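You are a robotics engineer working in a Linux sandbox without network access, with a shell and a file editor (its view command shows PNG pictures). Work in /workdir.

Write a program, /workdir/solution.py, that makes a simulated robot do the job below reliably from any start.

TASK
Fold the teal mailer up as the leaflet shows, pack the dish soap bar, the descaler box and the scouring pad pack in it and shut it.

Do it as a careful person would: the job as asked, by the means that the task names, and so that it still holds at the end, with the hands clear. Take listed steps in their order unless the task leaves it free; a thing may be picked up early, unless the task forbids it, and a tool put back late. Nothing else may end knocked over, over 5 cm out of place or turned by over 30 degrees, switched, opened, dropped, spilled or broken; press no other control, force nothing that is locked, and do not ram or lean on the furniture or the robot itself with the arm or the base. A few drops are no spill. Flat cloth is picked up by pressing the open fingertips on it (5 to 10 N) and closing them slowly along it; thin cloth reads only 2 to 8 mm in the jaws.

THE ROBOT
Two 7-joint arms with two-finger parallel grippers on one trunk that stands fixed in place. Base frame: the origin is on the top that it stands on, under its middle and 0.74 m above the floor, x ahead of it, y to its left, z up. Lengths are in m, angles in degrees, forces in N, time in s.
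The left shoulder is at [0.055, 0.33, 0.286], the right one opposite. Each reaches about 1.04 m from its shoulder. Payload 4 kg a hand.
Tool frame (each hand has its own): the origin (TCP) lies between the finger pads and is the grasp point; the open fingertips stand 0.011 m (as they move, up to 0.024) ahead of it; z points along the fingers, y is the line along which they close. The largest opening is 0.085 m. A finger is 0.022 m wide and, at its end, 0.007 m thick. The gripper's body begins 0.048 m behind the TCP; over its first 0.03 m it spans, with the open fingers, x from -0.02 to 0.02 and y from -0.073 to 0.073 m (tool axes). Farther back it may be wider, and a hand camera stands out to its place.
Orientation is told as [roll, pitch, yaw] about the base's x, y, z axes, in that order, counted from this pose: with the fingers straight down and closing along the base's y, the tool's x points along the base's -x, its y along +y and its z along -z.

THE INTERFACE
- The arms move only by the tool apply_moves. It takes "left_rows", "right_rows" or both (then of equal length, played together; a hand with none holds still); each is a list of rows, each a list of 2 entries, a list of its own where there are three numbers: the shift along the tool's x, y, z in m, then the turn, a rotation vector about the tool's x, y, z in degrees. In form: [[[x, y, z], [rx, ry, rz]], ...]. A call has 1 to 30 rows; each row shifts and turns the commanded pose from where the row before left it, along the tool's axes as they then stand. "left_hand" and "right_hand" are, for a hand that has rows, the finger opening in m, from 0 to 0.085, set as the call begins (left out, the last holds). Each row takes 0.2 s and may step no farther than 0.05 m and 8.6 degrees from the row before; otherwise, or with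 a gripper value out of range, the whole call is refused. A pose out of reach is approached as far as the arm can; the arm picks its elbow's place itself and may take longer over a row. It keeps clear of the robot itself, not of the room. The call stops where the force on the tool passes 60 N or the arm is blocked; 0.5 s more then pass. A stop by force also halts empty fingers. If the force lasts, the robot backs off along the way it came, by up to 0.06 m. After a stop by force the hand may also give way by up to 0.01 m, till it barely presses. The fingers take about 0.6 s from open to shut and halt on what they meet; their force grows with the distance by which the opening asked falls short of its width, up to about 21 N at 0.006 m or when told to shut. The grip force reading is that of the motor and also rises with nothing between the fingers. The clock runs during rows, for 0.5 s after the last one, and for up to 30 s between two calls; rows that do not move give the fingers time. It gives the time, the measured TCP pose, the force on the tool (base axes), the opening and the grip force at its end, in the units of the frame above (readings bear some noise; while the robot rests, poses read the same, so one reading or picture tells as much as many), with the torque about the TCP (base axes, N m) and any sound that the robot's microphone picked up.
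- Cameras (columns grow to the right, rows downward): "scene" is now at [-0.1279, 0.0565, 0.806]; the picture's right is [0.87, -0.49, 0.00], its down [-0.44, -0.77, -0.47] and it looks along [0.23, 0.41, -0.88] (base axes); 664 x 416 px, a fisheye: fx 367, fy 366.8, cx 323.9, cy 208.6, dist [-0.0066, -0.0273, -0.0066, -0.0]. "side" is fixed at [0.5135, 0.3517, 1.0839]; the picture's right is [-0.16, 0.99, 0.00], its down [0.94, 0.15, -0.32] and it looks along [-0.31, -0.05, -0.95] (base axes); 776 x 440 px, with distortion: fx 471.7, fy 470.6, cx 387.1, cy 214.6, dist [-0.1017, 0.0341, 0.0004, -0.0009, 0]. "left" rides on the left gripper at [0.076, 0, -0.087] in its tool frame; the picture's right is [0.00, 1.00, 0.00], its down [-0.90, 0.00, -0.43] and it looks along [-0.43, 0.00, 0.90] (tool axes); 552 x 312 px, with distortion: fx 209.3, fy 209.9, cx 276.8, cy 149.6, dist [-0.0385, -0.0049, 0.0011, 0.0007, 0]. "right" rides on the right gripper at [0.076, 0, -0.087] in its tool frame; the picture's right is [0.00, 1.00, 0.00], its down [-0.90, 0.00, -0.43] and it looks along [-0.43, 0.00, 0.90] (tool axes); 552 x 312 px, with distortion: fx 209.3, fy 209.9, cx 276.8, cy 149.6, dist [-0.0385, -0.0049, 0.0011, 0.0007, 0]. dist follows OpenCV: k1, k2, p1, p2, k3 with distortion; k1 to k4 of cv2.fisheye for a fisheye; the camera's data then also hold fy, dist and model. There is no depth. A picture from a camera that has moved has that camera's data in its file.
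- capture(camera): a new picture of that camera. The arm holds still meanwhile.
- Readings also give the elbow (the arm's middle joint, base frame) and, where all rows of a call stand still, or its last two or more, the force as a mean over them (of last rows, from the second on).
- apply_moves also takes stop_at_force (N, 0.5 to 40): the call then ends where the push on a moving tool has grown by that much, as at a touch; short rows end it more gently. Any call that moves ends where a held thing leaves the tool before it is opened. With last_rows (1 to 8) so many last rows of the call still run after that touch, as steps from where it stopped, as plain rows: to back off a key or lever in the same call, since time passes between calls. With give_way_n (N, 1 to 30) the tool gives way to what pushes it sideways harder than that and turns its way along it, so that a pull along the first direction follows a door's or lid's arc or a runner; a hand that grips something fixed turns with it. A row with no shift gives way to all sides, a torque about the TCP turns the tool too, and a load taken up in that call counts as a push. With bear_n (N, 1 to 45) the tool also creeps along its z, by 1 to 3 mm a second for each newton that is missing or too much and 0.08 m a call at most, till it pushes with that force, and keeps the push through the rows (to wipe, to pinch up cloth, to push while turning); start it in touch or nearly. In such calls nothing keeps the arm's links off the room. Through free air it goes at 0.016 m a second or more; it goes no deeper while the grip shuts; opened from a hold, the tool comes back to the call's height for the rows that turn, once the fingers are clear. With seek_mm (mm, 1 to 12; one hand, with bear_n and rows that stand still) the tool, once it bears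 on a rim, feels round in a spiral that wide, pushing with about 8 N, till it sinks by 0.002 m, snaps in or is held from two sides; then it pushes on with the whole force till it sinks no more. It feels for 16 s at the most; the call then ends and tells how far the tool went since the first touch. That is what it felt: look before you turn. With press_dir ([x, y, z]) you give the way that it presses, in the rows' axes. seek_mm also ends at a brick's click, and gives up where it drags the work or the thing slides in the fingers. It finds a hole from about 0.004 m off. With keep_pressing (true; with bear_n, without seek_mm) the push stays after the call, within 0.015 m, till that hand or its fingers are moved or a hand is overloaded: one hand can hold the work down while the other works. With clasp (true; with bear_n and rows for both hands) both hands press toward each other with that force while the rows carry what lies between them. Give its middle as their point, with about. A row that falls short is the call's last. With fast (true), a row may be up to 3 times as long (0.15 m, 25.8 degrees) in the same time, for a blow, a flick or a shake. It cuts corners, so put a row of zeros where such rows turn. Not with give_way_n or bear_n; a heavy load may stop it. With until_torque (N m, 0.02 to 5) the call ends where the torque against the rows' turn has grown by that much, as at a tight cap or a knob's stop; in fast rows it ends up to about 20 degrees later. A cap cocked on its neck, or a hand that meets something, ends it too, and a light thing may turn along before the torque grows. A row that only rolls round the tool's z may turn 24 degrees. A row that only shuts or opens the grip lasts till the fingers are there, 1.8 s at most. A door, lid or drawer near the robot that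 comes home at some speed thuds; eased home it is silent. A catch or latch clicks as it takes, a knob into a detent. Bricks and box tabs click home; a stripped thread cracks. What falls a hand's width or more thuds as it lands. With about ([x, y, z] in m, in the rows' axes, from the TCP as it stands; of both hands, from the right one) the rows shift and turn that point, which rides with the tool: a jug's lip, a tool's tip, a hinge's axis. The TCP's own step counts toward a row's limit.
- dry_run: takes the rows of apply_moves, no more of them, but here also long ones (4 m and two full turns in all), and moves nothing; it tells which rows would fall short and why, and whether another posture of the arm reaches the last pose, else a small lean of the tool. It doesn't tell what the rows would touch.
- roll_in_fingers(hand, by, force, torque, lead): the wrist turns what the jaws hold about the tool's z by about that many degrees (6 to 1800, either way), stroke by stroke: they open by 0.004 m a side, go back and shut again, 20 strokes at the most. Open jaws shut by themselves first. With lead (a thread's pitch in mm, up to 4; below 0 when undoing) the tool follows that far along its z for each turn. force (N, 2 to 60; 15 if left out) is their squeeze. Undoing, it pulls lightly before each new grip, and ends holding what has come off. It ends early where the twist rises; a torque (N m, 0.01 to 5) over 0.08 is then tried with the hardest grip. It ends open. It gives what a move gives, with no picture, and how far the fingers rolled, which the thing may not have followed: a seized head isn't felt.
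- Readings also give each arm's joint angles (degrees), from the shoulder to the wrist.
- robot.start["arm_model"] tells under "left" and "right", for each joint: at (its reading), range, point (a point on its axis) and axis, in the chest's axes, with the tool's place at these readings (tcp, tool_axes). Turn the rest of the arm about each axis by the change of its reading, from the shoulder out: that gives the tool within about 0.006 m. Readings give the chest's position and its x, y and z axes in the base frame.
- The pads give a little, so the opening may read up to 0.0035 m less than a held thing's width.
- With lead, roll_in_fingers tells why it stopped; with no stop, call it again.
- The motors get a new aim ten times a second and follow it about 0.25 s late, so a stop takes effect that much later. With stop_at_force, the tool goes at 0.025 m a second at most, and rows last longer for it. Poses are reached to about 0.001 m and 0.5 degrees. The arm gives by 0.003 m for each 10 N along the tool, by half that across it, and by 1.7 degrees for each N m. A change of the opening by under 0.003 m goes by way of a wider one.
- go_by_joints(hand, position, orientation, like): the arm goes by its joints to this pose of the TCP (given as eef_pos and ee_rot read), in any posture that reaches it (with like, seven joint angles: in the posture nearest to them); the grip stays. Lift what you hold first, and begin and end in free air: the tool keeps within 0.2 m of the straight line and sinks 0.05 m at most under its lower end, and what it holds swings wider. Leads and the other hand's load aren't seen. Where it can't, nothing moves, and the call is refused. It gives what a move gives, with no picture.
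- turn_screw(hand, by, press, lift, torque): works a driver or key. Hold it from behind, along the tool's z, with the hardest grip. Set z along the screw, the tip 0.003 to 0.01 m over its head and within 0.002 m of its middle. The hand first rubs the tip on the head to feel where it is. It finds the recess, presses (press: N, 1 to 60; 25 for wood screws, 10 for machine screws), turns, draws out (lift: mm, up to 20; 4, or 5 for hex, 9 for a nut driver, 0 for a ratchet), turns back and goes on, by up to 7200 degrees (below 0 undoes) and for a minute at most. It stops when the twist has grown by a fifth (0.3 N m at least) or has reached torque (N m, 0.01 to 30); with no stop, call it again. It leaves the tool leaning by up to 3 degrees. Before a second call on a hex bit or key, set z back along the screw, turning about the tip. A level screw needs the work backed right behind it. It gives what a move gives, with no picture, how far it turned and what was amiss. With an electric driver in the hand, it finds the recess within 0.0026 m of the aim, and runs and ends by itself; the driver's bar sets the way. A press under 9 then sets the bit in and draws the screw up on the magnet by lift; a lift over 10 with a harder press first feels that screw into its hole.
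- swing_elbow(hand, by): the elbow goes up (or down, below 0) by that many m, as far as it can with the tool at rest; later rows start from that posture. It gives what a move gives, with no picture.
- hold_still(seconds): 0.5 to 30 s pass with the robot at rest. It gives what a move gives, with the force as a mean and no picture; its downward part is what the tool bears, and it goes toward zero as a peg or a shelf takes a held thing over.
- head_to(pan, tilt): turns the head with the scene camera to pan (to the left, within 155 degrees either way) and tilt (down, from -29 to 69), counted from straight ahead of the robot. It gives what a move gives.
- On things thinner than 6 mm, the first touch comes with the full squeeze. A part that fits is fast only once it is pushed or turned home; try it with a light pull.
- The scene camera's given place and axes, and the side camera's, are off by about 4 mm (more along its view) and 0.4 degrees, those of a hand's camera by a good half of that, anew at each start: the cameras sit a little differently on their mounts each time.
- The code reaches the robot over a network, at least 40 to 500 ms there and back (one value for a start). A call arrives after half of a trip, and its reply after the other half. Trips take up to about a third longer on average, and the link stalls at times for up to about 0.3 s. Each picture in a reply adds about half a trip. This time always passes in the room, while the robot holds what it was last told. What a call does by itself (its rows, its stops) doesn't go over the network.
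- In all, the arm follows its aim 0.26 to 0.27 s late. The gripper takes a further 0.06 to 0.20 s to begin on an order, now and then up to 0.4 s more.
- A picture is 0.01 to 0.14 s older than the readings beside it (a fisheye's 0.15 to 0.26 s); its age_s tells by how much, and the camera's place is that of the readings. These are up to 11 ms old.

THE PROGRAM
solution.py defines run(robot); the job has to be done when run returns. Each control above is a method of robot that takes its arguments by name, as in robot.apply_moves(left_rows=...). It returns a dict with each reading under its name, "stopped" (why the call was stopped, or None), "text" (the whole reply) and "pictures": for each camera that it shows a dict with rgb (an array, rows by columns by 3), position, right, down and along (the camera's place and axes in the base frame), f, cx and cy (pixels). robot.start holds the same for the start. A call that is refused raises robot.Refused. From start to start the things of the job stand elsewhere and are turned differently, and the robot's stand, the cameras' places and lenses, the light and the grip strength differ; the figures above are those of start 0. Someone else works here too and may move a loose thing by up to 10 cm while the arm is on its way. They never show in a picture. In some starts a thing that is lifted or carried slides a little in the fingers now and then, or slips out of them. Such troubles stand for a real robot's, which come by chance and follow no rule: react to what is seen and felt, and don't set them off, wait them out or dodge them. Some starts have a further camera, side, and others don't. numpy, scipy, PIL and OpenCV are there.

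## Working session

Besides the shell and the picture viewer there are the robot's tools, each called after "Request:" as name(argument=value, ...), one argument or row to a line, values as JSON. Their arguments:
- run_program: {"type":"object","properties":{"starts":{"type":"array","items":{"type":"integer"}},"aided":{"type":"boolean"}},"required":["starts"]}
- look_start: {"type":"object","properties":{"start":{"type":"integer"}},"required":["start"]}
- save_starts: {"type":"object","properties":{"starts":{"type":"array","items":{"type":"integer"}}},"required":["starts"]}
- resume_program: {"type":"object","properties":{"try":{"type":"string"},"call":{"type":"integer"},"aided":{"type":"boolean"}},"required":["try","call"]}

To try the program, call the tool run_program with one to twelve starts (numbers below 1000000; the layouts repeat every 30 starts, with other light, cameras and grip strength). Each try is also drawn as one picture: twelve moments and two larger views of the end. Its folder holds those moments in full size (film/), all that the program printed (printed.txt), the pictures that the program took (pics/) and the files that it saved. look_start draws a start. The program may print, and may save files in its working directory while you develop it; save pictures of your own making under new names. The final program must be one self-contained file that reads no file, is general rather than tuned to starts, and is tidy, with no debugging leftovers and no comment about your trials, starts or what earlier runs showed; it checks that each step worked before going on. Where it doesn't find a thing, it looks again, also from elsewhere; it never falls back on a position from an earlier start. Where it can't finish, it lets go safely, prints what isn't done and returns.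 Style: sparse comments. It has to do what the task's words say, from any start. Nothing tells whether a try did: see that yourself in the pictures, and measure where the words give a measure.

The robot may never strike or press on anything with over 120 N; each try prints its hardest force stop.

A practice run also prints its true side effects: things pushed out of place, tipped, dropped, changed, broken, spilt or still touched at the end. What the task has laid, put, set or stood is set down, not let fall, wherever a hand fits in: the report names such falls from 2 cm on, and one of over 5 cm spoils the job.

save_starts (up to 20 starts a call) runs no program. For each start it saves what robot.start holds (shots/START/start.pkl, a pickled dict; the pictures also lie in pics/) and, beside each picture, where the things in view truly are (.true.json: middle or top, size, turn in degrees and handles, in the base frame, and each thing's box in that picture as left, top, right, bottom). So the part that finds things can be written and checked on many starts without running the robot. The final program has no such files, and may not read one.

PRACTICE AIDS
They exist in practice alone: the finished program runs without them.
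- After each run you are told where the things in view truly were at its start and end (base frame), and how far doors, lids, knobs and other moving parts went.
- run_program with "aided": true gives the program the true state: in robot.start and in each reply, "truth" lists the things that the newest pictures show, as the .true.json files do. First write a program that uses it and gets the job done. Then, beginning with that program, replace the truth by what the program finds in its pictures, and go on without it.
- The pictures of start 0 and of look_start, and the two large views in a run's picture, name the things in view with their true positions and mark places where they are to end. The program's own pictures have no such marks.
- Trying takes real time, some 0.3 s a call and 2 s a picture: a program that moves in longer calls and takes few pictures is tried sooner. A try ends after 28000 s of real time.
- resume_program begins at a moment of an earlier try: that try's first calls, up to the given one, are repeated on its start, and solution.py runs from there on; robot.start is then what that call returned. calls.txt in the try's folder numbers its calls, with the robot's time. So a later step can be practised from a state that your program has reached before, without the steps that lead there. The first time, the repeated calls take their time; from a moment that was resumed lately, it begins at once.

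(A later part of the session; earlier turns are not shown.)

View /workdir/v/a.png

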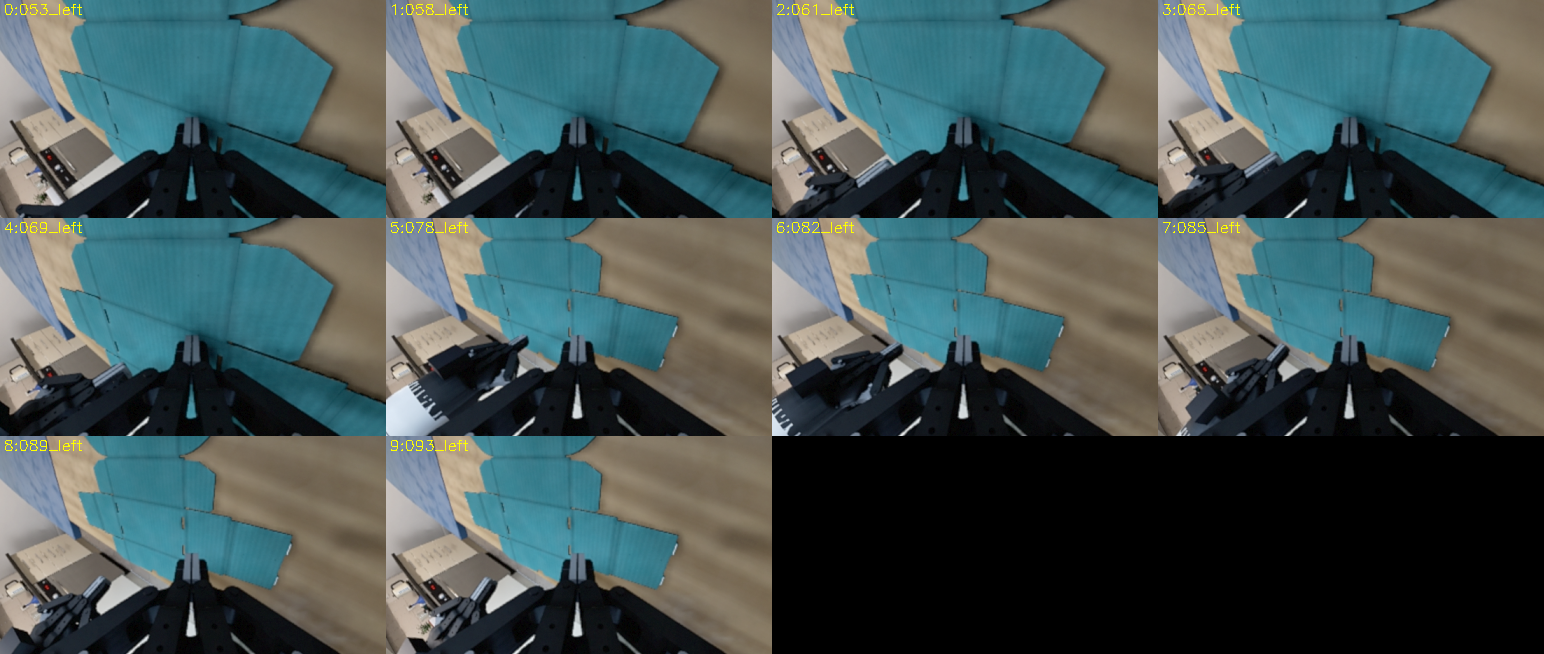

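```bash
cd /workdir; ls; ls dev runs; cat dev/lib0.py dev/kin.py dev/e4.py
```

```text
dev
pics
runs
shots
solution.py
start0
v
dev:
cam.py
e1.py
e2.py
e3.py
e4.py
kin.py
lib0.py
log
pics.py
summ.py

runs:
003_start3
004_start3
005_start20
006_start20
007_start3
008_start3
009_start3
010_start3
011_start3
012_start3
import numpy as np, cv2, time, pickle
from scipy.spatial.transform import Rotation as Rot
R0=np.diag([-1.,1.,-1.])
def rpy(e): return Rot.from_euler('xyz',e,degrees=True).as_matrix()@R0
def torpy(R): return Rot.from_matrix(R@R0).as_euler('xyz',degrees=True)
def rot(v): return Rot.from_rotvec(v,degrees=True).as_matrix()
def unit(v): v=np.asarray(v,float); return v/np.linalg.norm(v)
def frame(z,x):
    z=unit(z);x=np.asarray(x,float);x=unit(x-z*(x@z));return np.stack([x,np.cross(z,x),z],1)
def campose(at,look,up):
    "tool pose that puts the camera at `at` looking to `look`"
    a=unit(np.array(look)-np.array(at,float));C=frame(a,up)
    R=C@frame([-0.43,0,0.9],[0.9,0,0.43]).T
    return np.array(at)-R@[0.076,0,-0.087],R
class Bot:
    def __init__(s,robot):
        s.r=robot;s.last=robot.start;s.cmd={}
        for h in('left','right'): s.sync(h)
    def pose(s,h): return np.array(s.last[h+'_eef_pos']),rpy(s.last[h+'_ee_rot'])
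    def sync(s,h): s.cmd[h]=s.pose(h)
    def go(s,h,p,R=None,step=0.04,ang=8,grip=None,**kw):
        p0,Ra=s.cmd[h];R=Ra if R is None else R;p=np.array(p,float)
        rv=Rot.from_matrix(Ra.T@R).as_rotvec(degrees=True)
        n=max(1,int(np.ceil(max(np.linalg.norm(p-p0)/step,np.linalg.norm(rv)/ang))))
        rows=[[list((Ra@rot(rv*i/n)).T@(p-p0)/n),list(rv/n)] for i in range(n)]
        for i in range(0,n,30):
            a={h+'_rows':rows[i:i+30]}
            if grip is not None:a[h+'_hand']=grip
            s.last=s.r.apply_moves(**a,**kw)
            if s.last['stopped']: break
        s.cmd[h]=(p,R)
        e=np.linalg.norm(s.pose(h)[0]-p)
        if s.last['stopped'] or e>0.005:
            print('go',h,'err',round(e,3),[l[:140] for l in s.last['text'].split('\n') if 'reach' in l or 'stop' in l]);s.sync(h)
        return s.last
    def joints(s,h,p,R,like=None):
        try:
            kw={} if like is None else {'like':list(like)}
            s.last=s.r.go_by_joints(hand=h,position=list(map(float,p)),orientation=list(map(float,torpy(R))),**kw);s.sync(h);return True
        except s.r.Refused as e:
            print('refused',h,p,e);return False
    def cap(s,c):
        s.lastcap=s.r.capture(camera=c);return s.lastcap['pictures'][c]
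    def play(s,paths,grips={},**kw):
        "paths: hand -> list of (p,R), one per row"
        n=max(len(v) for v in paths.values());rows={}
        for h,v in paths.items():
            p0,Ra=s.cmd[h];rows[h]=[]
            for p,R in list(v)+[v[-1]]*(n-len(v)):
                rows[h].append([list(map(float,Ra.T@(p-p0))),list(map(float,Rot.from_matrix(Ra.T@R).as_rotvec(degrees=True)))]);p0,Ra=p,R
            s.cmd[h]=(p0,Ra)
        for i in range(0,n,30):
            a={h+'_rows':r[i:i+30] for h,r in rows.items()}
            if i==0:a.update({h+'_hand':g for h,g in grips.items()})
            s.last=s.r.apply_moves(**a,**kw)
            for l in s.last['text'].split('\n'):
                if not l.startswith(('left_','right_','time_s','chest','head','stopped in row','left joints','right joints')):print('   >>',l[:250])
            if s.last['stopped']:
                if 'stop_at_force' not in kw: print('STOP',s.last['stopped'])
                for h in paths:s.sync(h)
                break
    def show(s,tag,cam=None):
        L=s.last;t=L.get('truth')
        if cam: s.cap(cam);t=s.lastcap.get('truth')
        if isinstance(t,dict):t=t['things']
        o=''
        for x in t or []:
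            if x['name']=='teal mailer':o=f"M{x['centre'][0]*1e3:.0f},{x['centre'][1]*1e3:.0f},{x['yaw']:.0f} t{x['tilt']} "+o
        o+=' '.join(sorted(''.join(w[0] for w in x['name'].split()[2:])+f"={x['now']:.0f}" for x in t or [] if 'now' in x and abs(x['now'])>0.6))
        print(tag,L['time_s'],'FL',np.round(s.Q.T@L.get('left_mean force',L['left_wrist_force']),1),'FR',np.round(s.Q.T@L.get('right_mean force',L['right_wrist_force']),1),o)
TIP=0.024
def tip(p,R): return np.asarray(p,float)-R[:,2]*TIP,R
def mailer(b):
    t=b.last['truth'];t=t['things'] if isinstance(t,dict) else t
    m=[x for x in t if x['name']=='teal mailer'][0]
    c=np.array(m['centre'][:2]+[0]);Q=b.Q=rot([0,0,m['yaw']])
    return (lambda u,v,z:c+Q@np.array([u,v,z])/1000),Q
import builtins
def print(*a): 
    with open('log.txt','a') as f: builtins.print(*a,file=f)
def touch(b,h,d=(0,0,-1),f=3,dist=0.015,step=0.001):
    p,R=b.cmd[h];n=int(dist/step)
    b.play({h:[(p+np.array(d)*step*(i+1),R) for i in range(n)]},stop_at_force=f)
    return b.pose(h)
def still(b,h,n=3,**kw): b.play({h:[b.cmd[h]]*n},**kw)
def lean(Q,du,dv,cam):
    "hand whose wrist leans du, dv degrees towards +u, +v; camera towards cam"
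    return Q@frame([-np.tan(np.radians(du)),-np.tan(np.radians(dv)),-1],cam)
def press(b,h,n):
    R=b.cmd[h][1];touch(b,h,dist=0.025);b.play({h:[b.cmd[h]]*6},bear_n=n,keep_pressing=True,press_dir=list(R.T@[0,0,-1.]));b.sync(h)
class Arm:
    def __init__(s,start,h):
        m=start['arm_model'][h];c=np.array(start['chest position'])
        s.at=np.array(m['at']);s.lo,s.hi=np.array(m['range']).T
        s.pt=np.array(m['point'])+c;s.ax=np.array([unit(a) for a in m['axis']])
        s.tcp=np.array(m['tcp'])+c;s.R=Rot.from_matrix(np.array(m['tool_axes']).T).as_matrix()
    def fk(s,q):
        Rs=Rot.from_rotvec(s.ax*np.radians(np.asarray(q)-s.at)[:,None]).as_matrix()
        R=np.eye(3);t=np.zeros(3);P=np.empty((7,3));A=np.empty((7,3))
        for i in range(7):
            P[i]=R@s.pt[i]+t;A[i]=R@s.ax[i];R=R@Rs[i];t=P[i]-R@s.pt[i]
        return R@s.tcp+t,R@s.R,P,A
    def ik(s,p,R,q,up=0.3,n=40):
        q=np.array(q,float)
        for i in range(n):
            t,Rt,P,A=s.fk(q)
            e=np.r_[p-t,0.3*Rot.from_matrix(R@Rt.T).as_rotvec()]
            J=np.vstack([np.cross(A,t-P).T,0.3*A.T]);Ji=J.T@np.linalg.inv(J@J.T+1e-4*np.eye(6))
            d=Ji@e
            if i<n-6:
                g=np.zeros(7);g[:3]=np.cross(A[:3],P[3]-P[:3])[:,2]*up*3
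                d+=g-Ji@(J@g)
            d=np.degrees(d);q=np.clip(q+d*min(1,25/np.abs(d).max()),s.lo+1,s.hi-1)
        return q,np.linalg.norm(e)
    def best(s,p,R):
        rng=np.random.default_rng(0);out=[]
        for k in range(14):
            q,e=s.ik(p,R,[rng.uniform(-90,90),25,0,100,rng.uniform(-120,120),60,rng.uniform(-170,170)])
            if e<1e-3 and q[1]>-30:out.append((np.sum((np.abs(q[[0,2,4,6]])/175)**4)+(q[5]<0)*2,list(q)))
        return min(out)[1] if out else None
def via(b,h,p,R):
    q=Arm(b.r.start,h).best(p,R);print(h,'like',None if q is None else np.round(q));return b.joints(h,p,R,q)
def run(robot):
    b=Bot(robot);W,Q=mailer(b)
    via(b,'right',[0.45,-0.62,0.25],rpy([0,0,180]))
    RL=lean(Q,0,0,[0,-1,0])
    via(b,'left',*tip(W(0,60,80),RL))
    for g,n,d,a in((0.07,6,[0,0.05,0],0),(0.07,6,[0,0,0],-12),(0.07,15,[0,0.05,0],0),(0.07,15,[0,0,0],12),(0.07,3,[0,0.05,0],0),(0.07,3,[0,0,0],-12)):
        p,R=b.cmd['left'];b.go('left',[p[0],p[1],0.03],grip=g)
        touch(b,'left',dist=0.025);still(b,'left',5,bear_n=n);b.sync('left');p,R=b.cmd['left'];b.show('pressed')
        b.play({'left':[(p+np.array(d)*t,rot([0,0,a*t])@R) for t in np.linspace(0.1,1,10)]},bear_n=n);b.sync('left');b.show(f'drag {n} {d} {a}')
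    p,R=b.cmd['left'];b.go('left',p+[0,0,0.05],grip=0);W,Q=mailer(b)
    RL=lean(Q,30,5,[0,1,0])
    via(b,'left',*tip(W(60,40,80),RL));b.go('left',*tip(W(60,40,12),RL));press(b,'left',25);W,Q=mailer(b)
    RR=lean(Q,-15,0,[0,-1,0]);off=np.array([-11,0,24])/1000
    def P(v,z,R=RR): return W(-25,v,z)-R@off,R
    via(b,'right',*P(-135,60))
    b.go('right',*P(-129,8),grip=0)
    touch(b,'right',dist=0.01);touch(b,'right',Q[:,1],4);b.show('edge')
    p0,R=b.cmd['right']
    arc=lambda a,r:Q@(rot([-a,0,0])@[0,-r,-0.0012])
    b.play({'right':[(p0+arc(a,0.071)-arc(0,0.0725),RR) for a in [0,0,2,5]+list(range(10,86,5))]});b.show('a85','left')
    b.go('right',*P(-70,90));b.go('right',*P(-135,70));b.show('rel')
    RR=lean(Q,-15,-30,[0,-1,0]);b.go('right',*P(-125,25,RR));b.show('behind','left')
    def A(a): t=np.radians(a);return P(-52.5-55*np.cos(t)-1.5*np.sin(t),1.5+55*np.sin(t)-1.5*np.cos(t),lean(Q,-15,np.interp(a,[90,140],[-30,-10]),[0,-1,0]))
    for a1 in (130,140,150):
        b.play({'right':[A(a) for a in np.linspace(30,a1,20)]+[A(a1)]*4});b.show(f'a{a1}','left')
        b.play({'right':[A(a) for a in np.linspace(a1,30,10)]});b.show('rel')
    b.go('left',*tip(W(160,40,120),lean(Q,30,5,[0,1,0])))
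    via(b,'left',*campose(W(330,60,130),W(0,60,20),[0,0,1]))
    W,Q=mailer(b);RR=lean(Q,0,0,[0,-1,0])
    b.go('right',*tip(W(0,-120,110),RR),grip=0.06);b.go('right',*tip(W(0,-52.5,110),RR));b.go('right',*tip(W(0,-52.5,35),RR));still(b,'right',5,grips={'right':0});b.show('pinched','left')
    for z,l in((65,0),(65,-20),(110,-20),(110,-30)):
        b.go('right',*tip(W(0,-52.5,z),lean(Q,0,l,[0,-1,0])),step=0.01,ang=4);still(b,'right',15);b.show(f'lift {z} {l}','left');print(b.last['right_mean force'],b.last['right_gripper_width'])
```

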